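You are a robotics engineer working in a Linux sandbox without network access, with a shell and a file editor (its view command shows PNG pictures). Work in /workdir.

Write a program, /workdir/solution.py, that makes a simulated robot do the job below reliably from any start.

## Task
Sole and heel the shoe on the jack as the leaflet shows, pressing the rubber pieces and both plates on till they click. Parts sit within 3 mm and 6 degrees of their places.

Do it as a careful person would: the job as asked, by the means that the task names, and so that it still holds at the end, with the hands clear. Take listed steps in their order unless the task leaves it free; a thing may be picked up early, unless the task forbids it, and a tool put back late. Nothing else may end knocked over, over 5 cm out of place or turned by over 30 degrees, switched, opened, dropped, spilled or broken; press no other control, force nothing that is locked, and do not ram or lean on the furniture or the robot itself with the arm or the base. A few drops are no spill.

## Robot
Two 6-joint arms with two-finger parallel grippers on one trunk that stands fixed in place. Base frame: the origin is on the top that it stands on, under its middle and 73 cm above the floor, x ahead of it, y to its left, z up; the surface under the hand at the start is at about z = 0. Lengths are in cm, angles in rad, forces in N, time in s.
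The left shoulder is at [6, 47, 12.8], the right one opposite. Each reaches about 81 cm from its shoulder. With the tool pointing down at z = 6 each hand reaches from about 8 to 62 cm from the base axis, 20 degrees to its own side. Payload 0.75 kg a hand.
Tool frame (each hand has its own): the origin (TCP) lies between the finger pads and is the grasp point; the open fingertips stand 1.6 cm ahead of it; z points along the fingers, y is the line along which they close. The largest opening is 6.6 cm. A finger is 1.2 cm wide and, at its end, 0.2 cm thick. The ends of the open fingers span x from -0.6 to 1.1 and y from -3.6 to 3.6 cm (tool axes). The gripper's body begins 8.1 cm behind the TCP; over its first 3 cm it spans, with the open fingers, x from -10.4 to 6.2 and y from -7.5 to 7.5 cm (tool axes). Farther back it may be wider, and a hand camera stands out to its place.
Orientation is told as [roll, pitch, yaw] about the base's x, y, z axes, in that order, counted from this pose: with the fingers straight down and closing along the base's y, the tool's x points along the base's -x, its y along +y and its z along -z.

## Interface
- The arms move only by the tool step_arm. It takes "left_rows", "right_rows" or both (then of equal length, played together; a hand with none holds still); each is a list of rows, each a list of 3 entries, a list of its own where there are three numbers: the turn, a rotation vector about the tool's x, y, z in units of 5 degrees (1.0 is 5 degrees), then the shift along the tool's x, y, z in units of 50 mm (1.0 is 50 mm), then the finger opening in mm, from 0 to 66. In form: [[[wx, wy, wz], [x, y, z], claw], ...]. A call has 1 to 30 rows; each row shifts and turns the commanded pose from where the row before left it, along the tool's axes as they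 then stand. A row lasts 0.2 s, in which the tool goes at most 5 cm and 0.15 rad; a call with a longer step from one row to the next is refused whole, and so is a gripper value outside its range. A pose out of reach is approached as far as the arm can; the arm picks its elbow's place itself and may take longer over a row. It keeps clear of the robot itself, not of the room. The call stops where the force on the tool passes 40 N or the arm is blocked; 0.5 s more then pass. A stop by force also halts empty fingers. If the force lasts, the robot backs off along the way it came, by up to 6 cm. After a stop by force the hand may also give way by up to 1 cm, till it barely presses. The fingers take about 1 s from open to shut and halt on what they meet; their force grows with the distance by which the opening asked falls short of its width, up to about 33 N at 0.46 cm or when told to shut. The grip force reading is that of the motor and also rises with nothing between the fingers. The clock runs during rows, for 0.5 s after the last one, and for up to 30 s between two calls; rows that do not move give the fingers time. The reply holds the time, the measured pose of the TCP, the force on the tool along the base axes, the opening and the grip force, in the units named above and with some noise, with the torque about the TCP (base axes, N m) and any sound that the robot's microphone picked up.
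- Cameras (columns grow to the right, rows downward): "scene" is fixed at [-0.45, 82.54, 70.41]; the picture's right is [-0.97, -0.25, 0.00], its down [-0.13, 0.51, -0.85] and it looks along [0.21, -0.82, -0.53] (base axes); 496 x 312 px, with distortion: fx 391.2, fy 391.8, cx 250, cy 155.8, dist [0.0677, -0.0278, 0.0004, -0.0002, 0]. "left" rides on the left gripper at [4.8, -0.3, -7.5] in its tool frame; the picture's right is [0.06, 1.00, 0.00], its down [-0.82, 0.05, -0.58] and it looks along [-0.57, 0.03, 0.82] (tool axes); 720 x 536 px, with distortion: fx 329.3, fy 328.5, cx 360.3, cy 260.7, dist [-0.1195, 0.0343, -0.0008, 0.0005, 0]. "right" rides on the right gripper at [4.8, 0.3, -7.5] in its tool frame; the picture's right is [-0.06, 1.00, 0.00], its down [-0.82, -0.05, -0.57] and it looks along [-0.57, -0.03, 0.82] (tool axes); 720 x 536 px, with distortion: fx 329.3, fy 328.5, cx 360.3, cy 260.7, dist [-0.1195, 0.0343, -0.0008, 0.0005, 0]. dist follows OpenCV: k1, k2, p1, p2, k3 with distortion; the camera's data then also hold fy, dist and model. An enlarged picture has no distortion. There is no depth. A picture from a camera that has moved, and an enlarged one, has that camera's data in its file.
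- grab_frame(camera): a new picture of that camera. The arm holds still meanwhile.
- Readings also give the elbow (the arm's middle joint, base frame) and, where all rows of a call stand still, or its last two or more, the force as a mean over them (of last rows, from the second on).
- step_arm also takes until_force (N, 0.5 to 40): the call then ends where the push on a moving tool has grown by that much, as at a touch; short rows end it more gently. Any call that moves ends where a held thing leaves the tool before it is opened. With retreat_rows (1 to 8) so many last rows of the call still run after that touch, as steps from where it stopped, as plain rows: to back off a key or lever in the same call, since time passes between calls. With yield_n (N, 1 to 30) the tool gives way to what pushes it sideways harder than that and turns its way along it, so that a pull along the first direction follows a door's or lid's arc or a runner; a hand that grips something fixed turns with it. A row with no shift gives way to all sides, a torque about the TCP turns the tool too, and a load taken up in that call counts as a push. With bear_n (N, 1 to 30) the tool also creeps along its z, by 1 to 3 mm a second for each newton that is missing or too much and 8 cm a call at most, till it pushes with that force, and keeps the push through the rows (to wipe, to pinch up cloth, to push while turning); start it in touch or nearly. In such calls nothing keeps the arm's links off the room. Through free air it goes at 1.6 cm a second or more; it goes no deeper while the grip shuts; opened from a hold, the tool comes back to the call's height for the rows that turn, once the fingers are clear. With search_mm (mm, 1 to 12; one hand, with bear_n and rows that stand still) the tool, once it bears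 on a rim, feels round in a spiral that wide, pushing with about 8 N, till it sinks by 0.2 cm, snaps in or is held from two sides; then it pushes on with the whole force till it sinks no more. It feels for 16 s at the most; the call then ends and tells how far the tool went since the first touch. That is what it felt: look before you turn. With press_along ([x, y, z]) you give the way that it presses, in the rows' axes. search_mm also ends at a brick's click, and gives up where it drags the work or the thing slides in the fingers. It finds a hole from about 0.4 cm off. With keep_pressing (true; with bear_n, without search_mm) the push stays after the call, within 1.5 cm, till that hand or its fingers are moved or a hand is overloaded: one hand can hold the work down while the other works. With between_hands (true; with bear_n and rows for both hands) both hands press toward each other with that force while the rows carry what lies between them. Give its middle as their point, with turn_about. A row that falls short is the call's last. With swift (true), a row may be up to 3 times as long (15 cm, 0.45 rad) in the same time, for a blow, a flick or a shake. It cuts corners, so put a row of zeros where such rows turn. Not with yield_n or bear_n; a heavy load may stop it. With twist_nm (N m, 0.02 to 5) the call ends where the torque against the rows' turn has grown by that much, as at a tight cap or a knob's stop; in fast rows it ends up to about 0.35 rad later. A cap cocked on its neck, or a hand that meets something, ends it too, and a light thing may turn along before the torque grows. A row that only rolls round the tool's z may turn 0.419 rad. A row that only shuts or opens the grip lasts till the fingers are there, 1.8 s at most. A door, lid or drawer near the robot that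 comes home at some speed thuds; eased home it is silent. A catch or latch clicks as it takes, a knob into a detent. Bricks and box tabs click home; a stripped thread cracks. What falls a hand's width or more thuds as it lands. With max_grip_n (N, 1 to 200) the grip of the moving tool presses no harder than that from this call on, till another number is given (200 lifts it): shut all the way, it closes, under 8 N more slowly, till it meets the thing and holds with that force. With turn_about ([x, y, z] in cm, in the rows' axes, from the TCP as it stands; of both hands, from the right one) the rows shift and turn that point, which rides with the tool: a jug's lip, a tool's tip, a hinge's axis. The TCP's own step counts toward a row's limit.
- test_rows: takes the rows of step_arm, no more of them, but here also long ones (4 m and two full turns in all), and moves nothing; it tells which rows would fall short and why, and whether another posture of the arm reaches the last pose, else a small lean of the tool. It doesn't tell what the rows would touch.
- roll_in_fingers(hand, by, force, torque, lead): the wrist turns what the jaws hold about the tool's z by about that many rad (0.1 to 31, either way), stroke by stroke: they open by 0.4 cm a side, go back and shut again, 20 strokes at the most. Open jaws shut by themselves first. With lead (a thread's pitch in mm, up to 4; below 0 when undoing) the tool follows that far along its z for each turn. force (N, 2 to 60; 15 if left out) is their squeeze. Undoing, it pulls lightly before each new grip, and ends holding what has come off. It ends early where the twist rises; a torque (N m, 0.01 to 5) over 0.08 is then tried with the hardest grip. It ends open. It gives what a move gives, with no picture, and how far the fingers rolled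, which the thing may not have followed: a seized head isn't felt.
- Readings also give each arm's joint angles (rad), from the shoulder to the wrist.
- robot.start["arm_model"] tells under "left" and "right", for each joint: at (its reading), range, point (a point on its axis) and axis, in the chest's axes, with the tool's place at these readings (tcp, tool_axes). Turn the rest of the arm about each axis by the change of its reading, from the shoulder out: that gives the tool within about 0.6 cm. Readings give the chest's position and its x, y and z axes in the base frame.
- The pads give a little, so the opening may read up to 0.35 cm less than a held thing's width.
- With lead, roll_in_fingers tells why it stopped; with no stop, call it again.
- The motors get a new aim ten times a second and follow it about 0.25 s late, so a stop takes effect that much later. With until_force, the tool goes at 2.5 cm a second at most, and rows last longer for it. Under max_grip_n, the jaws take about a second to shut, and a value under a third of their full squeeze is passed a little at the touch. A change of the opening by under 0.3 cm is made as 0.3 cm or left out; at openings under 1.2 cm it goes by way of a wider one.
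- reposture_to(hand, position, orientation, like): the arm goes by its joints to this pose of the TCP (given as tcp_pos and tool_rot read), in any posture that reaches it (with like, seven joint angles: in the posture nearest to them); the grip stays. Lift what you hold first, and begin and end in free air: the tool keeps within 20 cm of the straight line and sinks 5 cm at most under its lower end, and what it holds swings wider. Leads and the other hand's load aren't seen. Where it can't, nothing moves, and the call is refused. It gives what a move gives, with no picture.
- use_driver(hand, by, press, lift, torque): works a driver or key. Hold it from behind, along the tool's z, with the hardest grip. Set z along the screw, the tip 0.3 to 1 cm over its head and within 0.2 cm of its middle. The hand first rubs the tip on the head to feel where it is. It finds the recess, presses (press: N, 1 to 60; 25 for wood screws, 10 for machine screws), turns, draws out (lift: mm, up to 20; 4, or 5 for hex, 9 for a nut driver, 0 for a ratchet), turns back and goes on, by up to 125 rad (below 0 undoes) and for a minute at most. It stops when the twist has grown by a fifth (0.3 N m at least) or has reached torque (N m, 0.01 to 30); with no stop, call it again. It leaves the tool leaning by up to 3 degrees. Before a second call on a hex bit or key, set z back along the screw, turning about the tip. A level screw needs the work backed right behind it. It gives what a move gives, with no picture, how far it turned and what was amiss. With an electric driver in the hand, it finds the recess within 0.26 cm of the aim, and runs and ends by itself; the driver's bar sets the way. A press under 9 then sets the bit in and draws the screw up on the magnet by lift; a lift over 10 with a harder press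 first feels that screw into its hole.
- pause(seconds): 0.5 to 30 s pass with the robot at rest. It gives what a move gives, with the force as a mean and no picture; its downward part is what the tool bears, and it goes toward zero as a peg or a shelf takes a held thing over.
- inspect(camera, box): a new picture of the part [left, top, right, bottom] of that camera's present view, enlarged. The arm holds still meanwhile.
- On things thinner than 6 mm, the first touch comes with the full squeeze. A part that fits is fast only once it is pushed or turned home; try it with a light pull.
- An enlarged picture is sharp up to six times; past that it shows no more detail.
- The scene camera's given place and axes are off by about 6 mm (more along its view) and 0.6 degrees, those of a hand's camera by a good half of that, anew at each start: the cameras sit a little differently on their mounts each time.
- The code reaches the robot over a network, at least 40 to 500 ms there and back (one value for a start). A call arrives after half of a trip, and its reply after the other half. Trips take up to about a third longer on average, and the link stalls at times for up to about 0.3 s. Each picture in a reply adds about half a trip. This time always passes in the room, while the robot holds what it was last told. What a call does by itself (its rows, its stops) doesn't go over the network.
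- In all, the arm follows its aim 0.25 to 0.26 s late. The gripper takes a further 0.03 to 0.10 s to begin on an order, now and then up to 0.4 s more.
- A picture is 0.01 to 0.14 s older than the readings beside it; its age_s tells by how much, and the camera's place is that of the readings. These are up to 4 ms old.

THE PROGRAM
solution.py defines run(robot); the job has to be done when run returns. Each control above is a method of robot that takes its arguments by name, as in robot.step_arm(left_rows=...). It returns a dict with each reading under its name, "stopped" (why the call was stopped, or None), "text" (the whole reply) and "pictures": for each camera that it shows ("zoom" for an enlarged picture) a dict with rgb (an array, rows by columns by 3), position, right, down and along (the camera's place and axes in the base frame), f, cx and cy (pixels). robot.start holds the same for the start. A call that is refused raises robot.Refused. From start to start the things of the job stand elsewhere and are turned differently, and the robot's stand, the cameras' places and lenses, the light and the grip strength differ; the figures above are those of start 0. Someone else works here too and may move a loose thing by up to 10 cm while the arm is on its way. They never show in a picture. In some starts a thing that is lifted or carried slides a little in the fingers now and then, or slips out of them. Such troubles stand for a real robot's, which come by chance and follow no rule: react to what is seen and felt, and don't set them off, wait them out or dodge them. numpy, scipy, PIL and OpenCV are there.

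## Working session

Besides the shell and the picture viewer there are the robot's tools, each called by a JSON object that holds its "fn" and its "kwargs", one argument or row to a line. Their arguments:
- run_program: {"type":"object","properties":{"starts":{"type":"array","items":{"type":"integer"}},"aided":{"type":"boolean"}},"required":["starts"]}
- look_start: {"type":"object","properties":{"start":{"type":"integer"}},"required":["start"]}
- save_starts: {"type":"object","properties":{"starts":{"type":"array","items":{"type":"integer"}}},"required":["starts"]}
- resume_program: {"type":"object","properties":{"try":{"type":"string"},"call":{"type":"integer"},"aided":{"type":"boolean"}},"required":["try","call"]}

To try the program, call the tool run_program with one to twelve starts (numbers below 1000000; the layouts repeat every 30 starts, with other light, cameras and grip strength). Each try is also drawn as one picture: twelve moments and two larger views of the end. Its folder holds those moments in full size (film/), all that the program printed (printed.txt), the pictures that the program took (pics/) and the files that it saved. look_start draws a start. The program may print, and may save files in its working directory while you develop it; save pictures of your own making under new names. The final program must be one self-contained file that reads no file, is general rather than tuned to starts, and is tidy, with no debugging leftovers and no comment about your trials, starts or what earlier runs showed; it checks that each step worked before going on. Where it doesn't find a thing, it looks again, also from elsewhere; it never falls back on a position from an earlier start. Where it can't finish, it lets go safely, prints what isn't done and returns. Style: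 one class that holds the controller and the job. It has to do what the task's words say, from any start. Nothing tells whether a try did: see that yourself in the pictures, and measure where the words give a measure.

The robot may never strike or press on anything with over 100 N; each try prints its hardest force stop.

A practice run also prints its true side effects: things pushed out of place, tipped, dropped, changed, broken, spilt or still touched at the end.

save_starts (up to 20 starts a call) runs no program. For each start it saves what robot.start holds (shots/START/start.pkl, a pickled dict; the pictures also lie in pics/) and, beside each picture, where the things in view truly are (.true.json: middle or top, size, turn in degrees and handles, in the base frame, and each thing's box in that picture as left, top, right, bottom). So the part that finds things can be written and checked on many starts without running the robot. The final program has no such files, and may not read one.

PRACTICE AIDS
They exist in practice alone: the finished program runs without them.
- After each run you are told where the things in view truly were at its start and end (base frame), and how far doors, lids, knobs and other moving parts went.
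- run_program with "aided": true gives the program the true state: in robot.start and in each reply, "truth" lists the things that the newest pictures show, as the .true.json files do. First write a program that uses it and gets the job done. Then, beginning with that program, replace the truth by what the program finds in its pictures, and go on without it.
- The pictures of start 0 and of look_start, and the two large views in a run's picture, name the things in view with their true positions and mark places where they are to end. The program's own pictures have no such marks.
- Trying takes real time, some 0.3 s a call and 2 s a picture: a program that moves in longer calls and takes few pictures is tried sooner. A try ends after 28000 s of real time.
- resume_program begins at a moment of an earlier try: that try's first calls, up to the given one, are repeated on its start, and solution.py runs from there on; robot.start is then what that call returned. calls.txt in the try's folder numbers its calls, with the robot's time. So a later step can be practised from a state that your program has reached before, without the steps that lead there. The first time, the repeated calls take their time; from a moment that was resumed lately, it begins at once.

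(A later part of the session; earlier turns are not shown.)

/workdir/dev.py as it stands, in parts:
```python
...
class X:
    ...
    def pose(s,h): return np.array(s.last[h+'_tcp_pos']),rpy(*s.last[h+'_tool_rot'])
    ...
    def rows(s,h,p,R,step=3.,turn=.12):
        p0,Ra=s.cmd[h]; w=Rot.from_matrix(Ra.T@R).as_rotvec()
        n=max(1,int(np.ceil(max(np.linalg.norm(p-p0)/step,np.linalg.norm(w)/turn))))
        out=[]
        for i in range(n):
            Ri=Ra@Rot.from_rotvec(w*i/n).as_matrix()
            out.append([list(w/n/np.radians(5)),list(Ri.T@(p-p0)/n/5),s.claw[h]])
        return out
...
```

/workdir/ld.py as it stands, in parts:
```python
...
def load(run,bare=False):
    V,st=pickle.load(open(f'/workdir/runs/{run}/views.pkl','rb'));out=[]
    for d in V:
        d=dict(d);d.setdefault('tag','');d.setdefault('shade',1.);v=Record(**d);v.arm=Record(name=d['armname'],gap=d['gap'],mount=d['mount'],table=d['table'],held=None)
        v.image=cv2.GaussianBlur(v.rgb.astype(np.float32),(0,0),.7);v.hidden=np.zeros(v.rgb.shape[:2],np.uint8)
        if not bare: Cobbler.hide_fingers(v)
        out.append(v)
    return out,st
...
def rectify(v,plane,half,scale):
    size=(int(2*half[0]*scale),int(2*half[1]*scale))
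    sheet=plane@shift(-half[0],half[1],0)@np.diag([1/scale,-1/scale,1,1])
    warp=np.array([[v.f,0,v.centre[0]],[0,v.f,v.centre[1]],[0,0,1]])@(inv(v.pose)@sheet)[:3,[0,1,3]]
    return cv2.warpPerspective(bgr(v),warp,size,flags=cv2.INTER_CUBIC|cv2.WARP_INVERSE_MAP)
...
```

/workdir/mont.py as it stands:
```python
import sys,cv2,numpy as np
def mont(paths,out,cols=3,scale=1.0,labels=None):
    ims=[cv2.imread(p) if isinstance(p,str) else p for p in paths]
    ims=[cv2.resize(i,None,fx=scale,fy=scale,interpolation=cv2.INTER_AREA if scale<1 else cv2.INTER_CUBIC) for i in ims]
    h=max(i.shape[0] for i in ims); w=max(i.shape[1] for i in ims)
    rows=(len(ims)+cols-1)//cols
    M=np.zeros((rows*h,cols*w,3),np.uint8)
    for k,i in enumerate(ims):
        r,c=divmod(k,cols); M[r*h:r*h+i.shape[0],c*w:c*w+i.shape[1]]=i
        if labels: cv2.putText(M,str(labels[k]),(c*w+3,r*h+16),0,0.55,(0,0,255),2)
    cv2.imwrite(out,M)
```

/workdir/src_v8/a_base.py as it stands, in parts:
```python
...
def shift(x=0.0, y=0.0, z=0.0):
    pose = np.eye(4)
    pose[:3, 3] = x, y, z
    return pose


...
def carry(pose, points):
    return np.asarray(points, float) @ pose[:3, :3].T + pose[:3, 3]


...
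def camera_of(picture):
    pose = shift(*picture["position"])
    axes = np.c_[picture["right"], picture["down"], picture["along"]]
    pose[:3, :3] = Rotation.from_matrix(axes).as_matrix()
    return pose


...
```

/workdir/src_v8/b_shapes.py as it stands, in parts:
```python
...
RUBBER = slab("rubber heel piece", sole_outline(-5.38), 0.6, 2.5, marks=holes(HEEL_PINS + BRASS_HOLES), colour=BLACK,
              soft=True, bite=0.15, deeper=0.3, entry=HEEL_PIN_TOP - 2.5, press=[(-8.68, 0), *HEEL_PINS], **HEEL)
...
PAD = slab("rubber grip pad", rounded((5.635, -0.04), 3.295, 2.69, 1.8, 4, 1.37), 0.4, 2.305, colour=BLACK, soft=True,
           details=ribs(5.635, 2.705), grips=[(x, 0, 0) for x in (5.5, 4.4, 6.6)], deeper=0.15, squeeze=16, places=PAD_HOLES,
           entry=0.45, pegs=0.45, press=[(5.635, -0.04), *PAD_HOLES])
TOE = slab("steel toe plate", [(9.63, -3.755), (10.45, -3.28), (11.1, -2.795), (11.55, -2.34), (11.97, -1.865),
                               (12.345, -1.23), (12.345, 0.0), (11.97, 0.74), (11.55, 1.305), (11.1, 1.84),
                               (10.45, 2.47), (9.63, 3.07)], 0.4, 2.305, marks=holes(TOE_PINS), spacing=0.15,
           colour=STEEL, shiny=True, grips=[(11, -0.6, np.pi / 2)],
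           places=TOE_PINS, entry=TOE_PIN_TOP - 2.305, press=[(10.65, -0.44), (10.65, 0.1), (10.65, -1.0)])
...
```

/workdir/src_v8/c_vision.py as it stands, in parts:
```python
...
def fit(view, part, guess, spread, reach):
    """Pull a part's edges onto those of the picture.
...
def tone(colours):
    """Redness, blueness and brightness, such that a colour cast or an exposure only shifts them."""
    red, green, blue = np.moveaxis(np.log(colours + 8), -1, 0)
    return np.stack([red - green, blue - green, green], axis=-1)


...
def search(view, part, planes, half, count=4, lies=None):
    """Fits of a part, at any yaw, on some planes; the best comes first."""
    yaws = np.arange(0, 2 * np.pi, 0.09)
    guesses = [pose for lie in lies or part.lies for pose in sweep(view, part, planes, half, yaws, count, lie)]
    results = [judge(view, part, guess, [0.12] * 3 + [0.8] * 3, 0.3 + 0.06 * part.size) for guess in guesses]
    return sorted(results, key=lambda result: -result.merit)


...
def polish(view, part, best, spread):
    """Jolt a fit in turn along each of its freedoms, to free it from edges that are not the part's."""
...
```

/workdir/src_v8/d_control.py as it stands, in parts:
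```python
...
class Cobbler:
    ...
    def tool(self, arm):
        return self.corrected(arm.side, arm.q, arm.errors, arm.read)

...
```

View /workdir/v/a.png

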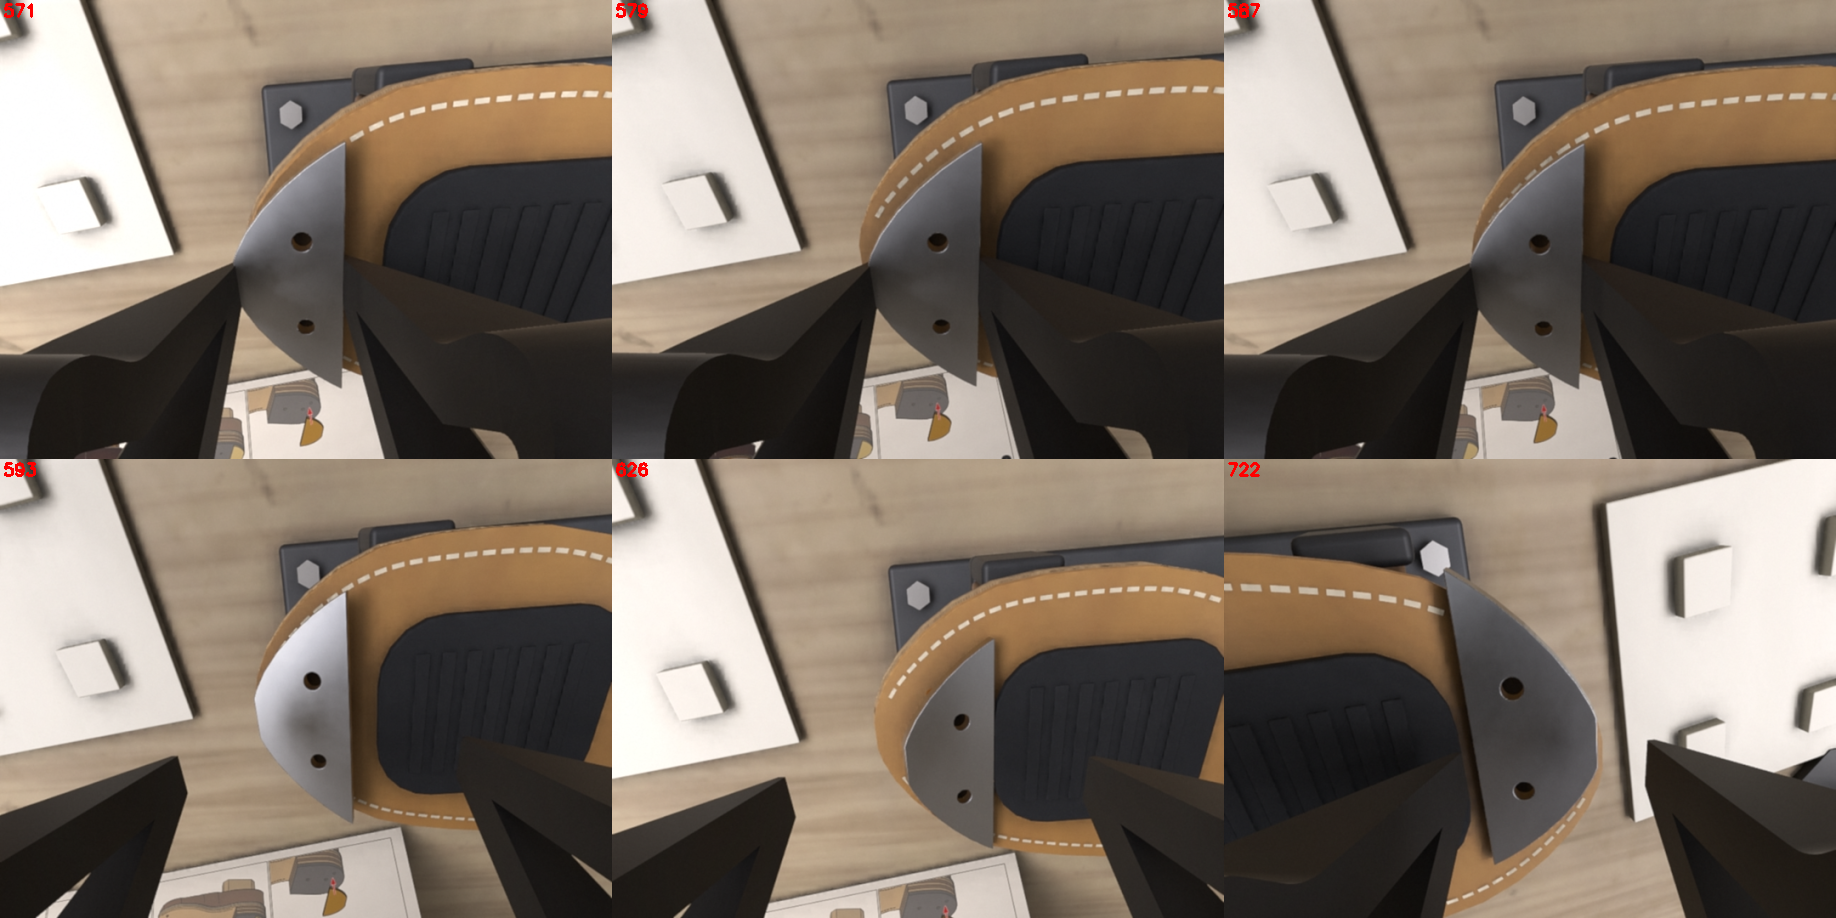

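View /workdir/v/b.png

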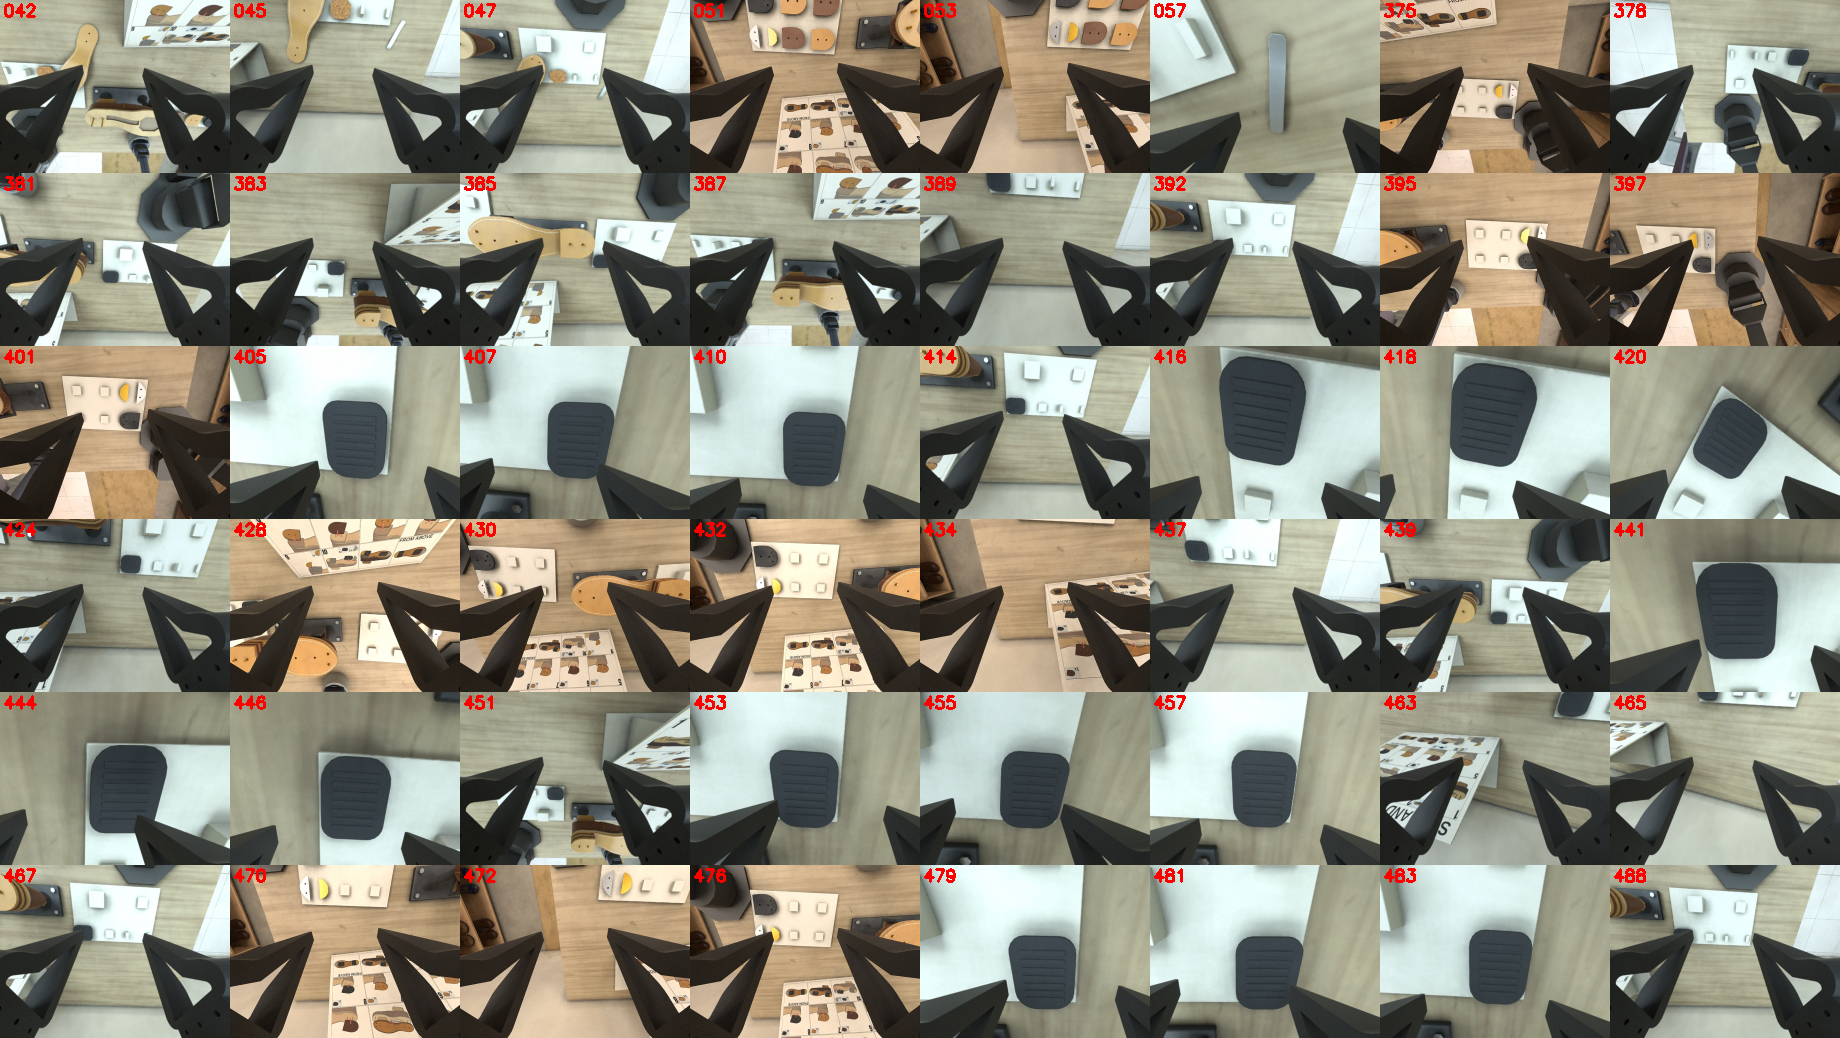

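```bash
cd /workdir && cat > t9.py <<'E'
from ld import *
import json
def pv(run,n,table=None):
    j=json.load(open(f'runs/{run}/pics/{n}_zoom.json'));rgb=cv2.imread(f'runs/{run}/pics/{n}_zoom.png')[:,:,::-1].copy()
    return Record(rgb=rgb,pose=camera_of(j),f=j['f'],centre=np.array([j['cx'],j['cy']]),faint=2.0,table=table,shade=0.2,image=cv2.GaussianBlur(rgb.astype(np.float32),(0,0),.7),hidden=np.zeros(rgb.shape[:2],np.uint8))
if __name__=='__main__':
  for ns in (('051','430','432','476'),('414','424')):
    vs=[pv('049_start196',n) for n in ns]
    for n,v in zip(ns,vs):
        v.table=tone(np.median(vs[0].image[190:230,250:450].reshape(-1,3),0)) if n not in('414','424') else tone(np.median(vs[0].image[260:330,300:420].reshape(-1,3),0))
        for part in (RUBBER,PAD):
            r=search(v,part,[shift(22,-26 if n not in('414','424') else 30,1.2)],(22,33),4)[:1]
            print(n,part.name,[('%.2f s%.2f c%.2f seen %.2f'%(a.merit,a.support,a.colour,a.seen),a.pose[:3,3].round(1)) for a in r])
E
python t9.py
cat > t11.py <<'E'
from ld import *
from mont import mont
import re,pickle
out=[]
for r in sorted(glob.glob('runs/04[1457]_*')):
    r=r.split('/')[-1];L=open(f'runs/{r}/log.txt').read().split('\n')
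    i0=[i for i,l in enumerate(L) if 'plan steel toe plate' in l]
    if not i0: continue
    V,st=load(r);V={v.n:v for v in V};last=None;rows=[]
    for l in L[i0[0]:]:
        m=re.search(r'\] hold (\d+)',l)
        if m: last=int(m[1])
        if '] thread' in l: rows.append([last,'miss'])
        m=re.search(r'\] seat (\d+) steel toe',l)
        if m:
            if rows and rows[-1][1]=='miss': rows[-1][1]='in'
            rows.append([int(m[1]),'seat'])
    for n,k in rows: out.append((r[-3:],n,k,V[n]))
    print(r[-3:],''.join(k[0] for n,k in rows),end=' ')
pickle.dump(out,open('tips.pkl','wb'))
print(sorted(vars(out[0][3])))
E
python t11.py
```

```text
051 rubber heel piece [('0.32 s0.34 c0.82 seen 1.00', array([ 15.4, -32.9,   0.9]))]
051 rubber grip pad [('0.42 s0.44 c0.82 seen 1.00', array([ 15.6, -32.7,   1.6]))]
430 rubber heel piece [('0.83 s0.88 c0.83 seen 1.00', array([ 13.9, -31.1,   1. ]))]
430 rubber grip pad [('0.42 s0.45 c0.79 seen 1.00', array([ 13.7, -29.8,   1.2]))]
432 rubber heel piece [('0.83 s0.92 c0.72 seen 1.00', array([ 14.5, -31.9,   1.5]))]
432 rubber grip pad [('0.55 s0.60 c0.72 seen 1.00', array([ 14.7, -32.7,   2. ]))]
476 rubber heel piece [('0.86 s0.93 c0.79 seen 1.00', array([ 14.5, -31.7,   1.6]))]
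476 rubber grip pad [('0.55 s0.59 c0.79 seen 1.00', array([ 14.7, -32.7,   1.9]))]
414 rubber heel piece [('0.47 s0.49 c0.88 seen 1.00', array([32.4, 26.2,  1.6]))]
414 rubber grip pad [('0.92 s0.97 c0.81 seen 1.00', array([32.7, 26.3,  1.6]))]
424 rubber heel piece [('0.39 s0.42 c0.80 seen 1.00', array([32.5, 26.5,  0.3]))]
424 rubber grip pad [('0.91 s0.97 c0.80 seen 1.00', array([32.6, 26.1,  0.6]))]
104 mis 110 mis t93 mmis 124 mis 130 mis 137 mis 139 mmis 126 mis 127 mmmis 135 mmis 143 mis 146 mis 151 mis 152 mmis 158 mis 159 mmis 161  163 mis 171 mmmmis 172 mis 175 mis 177 mis 178 mis 179 mis ['arm', 'armname', 'call', 'centre', 'f', 'faint', 'gap', 'held', 'hidden', 'image', 'mount', 'n', 'placed', 'pose', 'q', 'read', 'rgb', 'shade', 'shoe', 'table', 'tag', 'things', 'tool', 'truth']
```

```bash
cd /workdir && grep -n "held\|placed\|things" hook.py | head; cat > t12.py <<'E'
from ld import *
from mont import mont
from t9 import pv
import pickle
out=pickle.load(open('tips.pkl','rb'))
own=carry(inv(TOE.seat),TOE.places)+[0,0,TOE.thick]
items=[]
for r,n,k,v in out:
    if k=='seat': guess=v.shoe@TOE.seat
    else:
        h=v.held; h=h['pose'] if isinstance(h,dict) else h[1] if isinstance(h,(tuple,list)) else getattr(h,'pose',h)
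        guess=v.tool@h
    a=fit(v,TOE,guess,[0.02]*3+[0.25,0.25,0.1],0.3)
    items.append((r,k,v,a.pose))
for n,k in (('571','miss'),('579','miss'),('587','miss'),('593','off'),('626','off'),('633','off')):
    v=pv('049_start194',n);best=max((x for z in (14,15,16,17) for x in search(v,TOE,[shift(28,-16,z)],(6,6),3)),key=lambda a:a.merit)
    items.append(('194',k,v,polish(v,TOE,best,[.1]*3+[.5]*3).pose))
pickle.dump(items,open('tips2.pkl','wb'))
ims=[];names=[]
for r,k,v,pose in sorted(items,key=lambda e:e[1]):
    ims.append(np.hstack([rectify(v,pose@shift(*p),(.4,.4),80) for p in own]));names.append(r+k)
mont(ims,'v/a.png',12,1.1,names)
E
python t12.py
```

```text
7:    d=dict(vars(view));a=d.pop('arm');d['armname']=a.name;d['gap']=a.gap;d['mount']=a.mount;d['table']=a.table;d['held']=None if a.held is None else (a.held.part.name,a.held.pose)
27:    for t in s.things:
34:        s.layers=[G['Record'](part=p,pose=m) for p,m in [(G['SHOE'],G['SHOE'].seat)]+s.placed if not p.sunk]
38:        for t in s.things:
57:            ids={id(v):k for k,v in shared(G).items()};ids.update({id(t.holds):'x' for t in s.things});keep={id(a.lens['rgb']) for a in s.arms}
68:            d=pack(v);d['shoe']=s.shoe;d['placed']=[([id(q) for q in G['LEAFLET_ORDER']].index(id(l.part)),l.pose) for l in s.layers[1:]];d['things']=[t.pose for t in s.things];s.views.append(d);return v
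72:            st=dict(shoe=s.shoe,arms=[{k:v for k,v in vars(a).items() if k not in('held','local')} for a in s.arms],sightings=[{**vars(x),'arm':None} for x in s.sightings])
```

View /workdir/v/a.png

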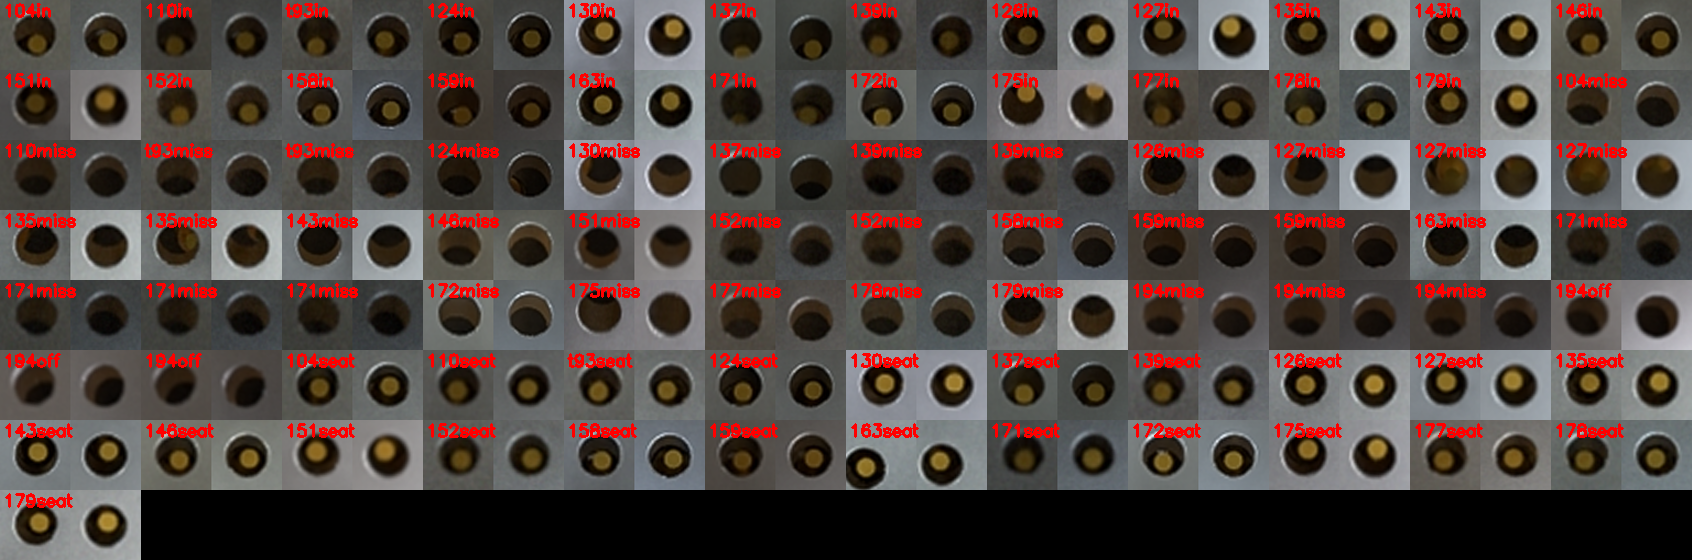

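```bash
cd /workdir && wc -l src/*.py solution.py && cat src/e_job.py
```

```text
   185 src/a_base.py
   293 src/b_shapes.py
   416 src/c_vision.py
   493 src/d_control.py
    90 src/e_job.py
   829 src/e_job2.py
    31 src/x_collect.py
    35 src/x_first.py
    33 src/x_fric.py
    15 src/x_probe.py
    21 src/x_touch.py
  2285 solution.py
  4726 total

    # ------------------------------------------------------------------------ finding the things

    def go_look(self, arm, target, distance, headings=None, aslant=0.0):
        """Bring a hand's camera to look at a point; false if it cannot get there."""
        self.park(self.other(arm))
        q = self.vantage(arm, np.array(target, float), distance, headings, aslant)
        if q is not None:
            self.grip(arm, OPEN)
            self.travel(arm, q)
        return q is not None

    def find_leaflet(self):
        """Find the leaflet's stand; until then all the room that it may take up is kept clear of."""
        best = Record(merit=0.0)
        for y in (-26, -12, -38):
            if best.merit < 0.7 and self.go_look(self.right, (46, y, 9), 42, (0.0,), 0.8):
                best = max([best, *leaflets_in(self.photo(self.right))], key=lambda result: result.merit)
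        if best.merit > 0.45:
            self.say("leaflet", best.merit, best.seen, best.pose[:3, 3], np.degrees(turn_of(best.pose @ inv(LEAFLET_FACE))))
            self.furniture["leaflet"] = [block(best.pose, (-21.5, -15.2, -10), (21.5, 15.2, 0.5))]
            self.screens.append(carry(best.pose, LEAFLET.rim))

    def table_view(self, arm, around=None):
        """A picture in which the shoe, its jack and the leaflet are blanked out."""
        view = self.photo(arm, around)
        top = carry(self.shoe @ SHOE.seat, SHOE.rim[::4])
        for screen in self.screens + [np.vstack([top, top * [1, 1, 0] + [0, 0, 1.5]])]:
            if carry(inv(view.pose), screen)[:, 2].min() > 1:
                hide(view, cv2.convexHull(project(view, screen).astype(np.float32))[:, 0], 3)
        return view

    def may_lie_at(self, part, place):
        """Whether a place is on the table; the jack's black foot is not to be taken for rubber."""
        on_foot = (np.abs(carry(inv(self.home), place)[:2]) < (12.6, 4.2)).all()
        return place[0] > 2 and abs(place[1]) < 65 and not (on_foot and part.colour is BLACK)

    def survey(self, spots, least=0.35):
        """Look down at some places of the table, and keep what may be parts as hints."""
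        views = []
        for spot in spots:
            for arm in self.arms if spot[1] > 0 else self.arms[::-1]:
                if self.go_look(arm, (*spot, 1.0), 34, (0.0, np.pi)):
                    views.append(self.table_view(arm))
                    views[-1].spot = spot
                    break
        grid = np.array([(x, y, 0.0) for x in range(8, 50, 2) for y in range(-56, 58, 2)])
        for arm in self.arms:
            tones = [tone(pixels_at(view.image, project(view, grid))[in_sight(view, grid), 0])
                     for view in views if view.arm is arm]
            if arm.table is None and tones:
                arm.table = np.median(np.vstack(tones), axis=0)
        kinds = {thing.part.name: thing.part for thing in self.things if not thing.done}
        for view in views:
            view.table, plane = view.arm.table, shift(*view.spot, 1.2)
            for part in kinds.values():
                results = search(view, part, [plane], (22, 33), 8 if part.shiny else 4)
                results += search_by_holes(view, part, plane) if part is TOE else []
                self.hints += [Record(part=part, pose=result.pose, merit=result.merit) for result in results
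                               if self.may_lie_at(part, result.pose[:3, 3])]
        self.assign(least)
        return views

    def assign(self, least):
        """Give each thing that is missing the best hint that no other thing accounts for."""
        def accounts_for(thing, hint):
            inner = carry(hint.pose, hint.part.inner)
            if thing.part.name == hint.part.name and hint.part is not OUTSOLE:
                return norm(thing.pose[:2, 3] - hint.pose[:2, 3]) < 2.5 or under(thing.part, thing.pose, inner).mean() > 0.3
            doubtful = hint.merit < 0.7 or hint.part.colour is thing.part.colour
            return doubtful and under(thing.part, thing.pose, inner, 0.3).mean() > 0.7

        for hint in sorted(self.hints, key=lambda hint: -hint.merit - 0.3 * (hint.part is OUTSOLE)):
            known = [thing for thing in self.things if thing.pose is not None]
            wanted = [thing for thing in self.things if thing.pose is None and thing.part.name == hint.part.name]
            if wanted and hint.merit > least and not any(accounts_for(thing, hint) for thing in known):
                wanted[0].pose, wanted[0].view, wanted[0].sure = hint.pose, None, hint.merit > 0.72
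                self.say("assign", hint.part.name, "%.2f" % hint.merit, hint.pose[:3, 3], "%.0f" % np.degrees(slant(hint.pose)))

    def find_boards(self):
        """Survey the table; the boards that the parts lie on, with their posts, are things to keep clear of."""
        views = self.survey(SPOTS[:6])
        boards = boards_in(views)
        self.say("boards", [board[:2, 3] for board in boards])
        self.furniture["boards"] = [block(board, (-14, -9, 0), (14, 9, BOARD.thick)) for board in boards]
        ways = [(borne_out(views, POSTS, board @ turn(z=yaw)), board @ turn(z=yaw)) for board in boards for yaw in (0, np.pi)]
        merit, way = max(ways, key=lambda entry: entry[0], default=(0, None))
        self.say("posts", [entry[0] for entry in ways])
        if merit > 0.25:
            self.furniture["posts"] = [block(way, (a, b, 0), (c, d, top)) for a, b, c, d, top in SOLE_POSTS]
```

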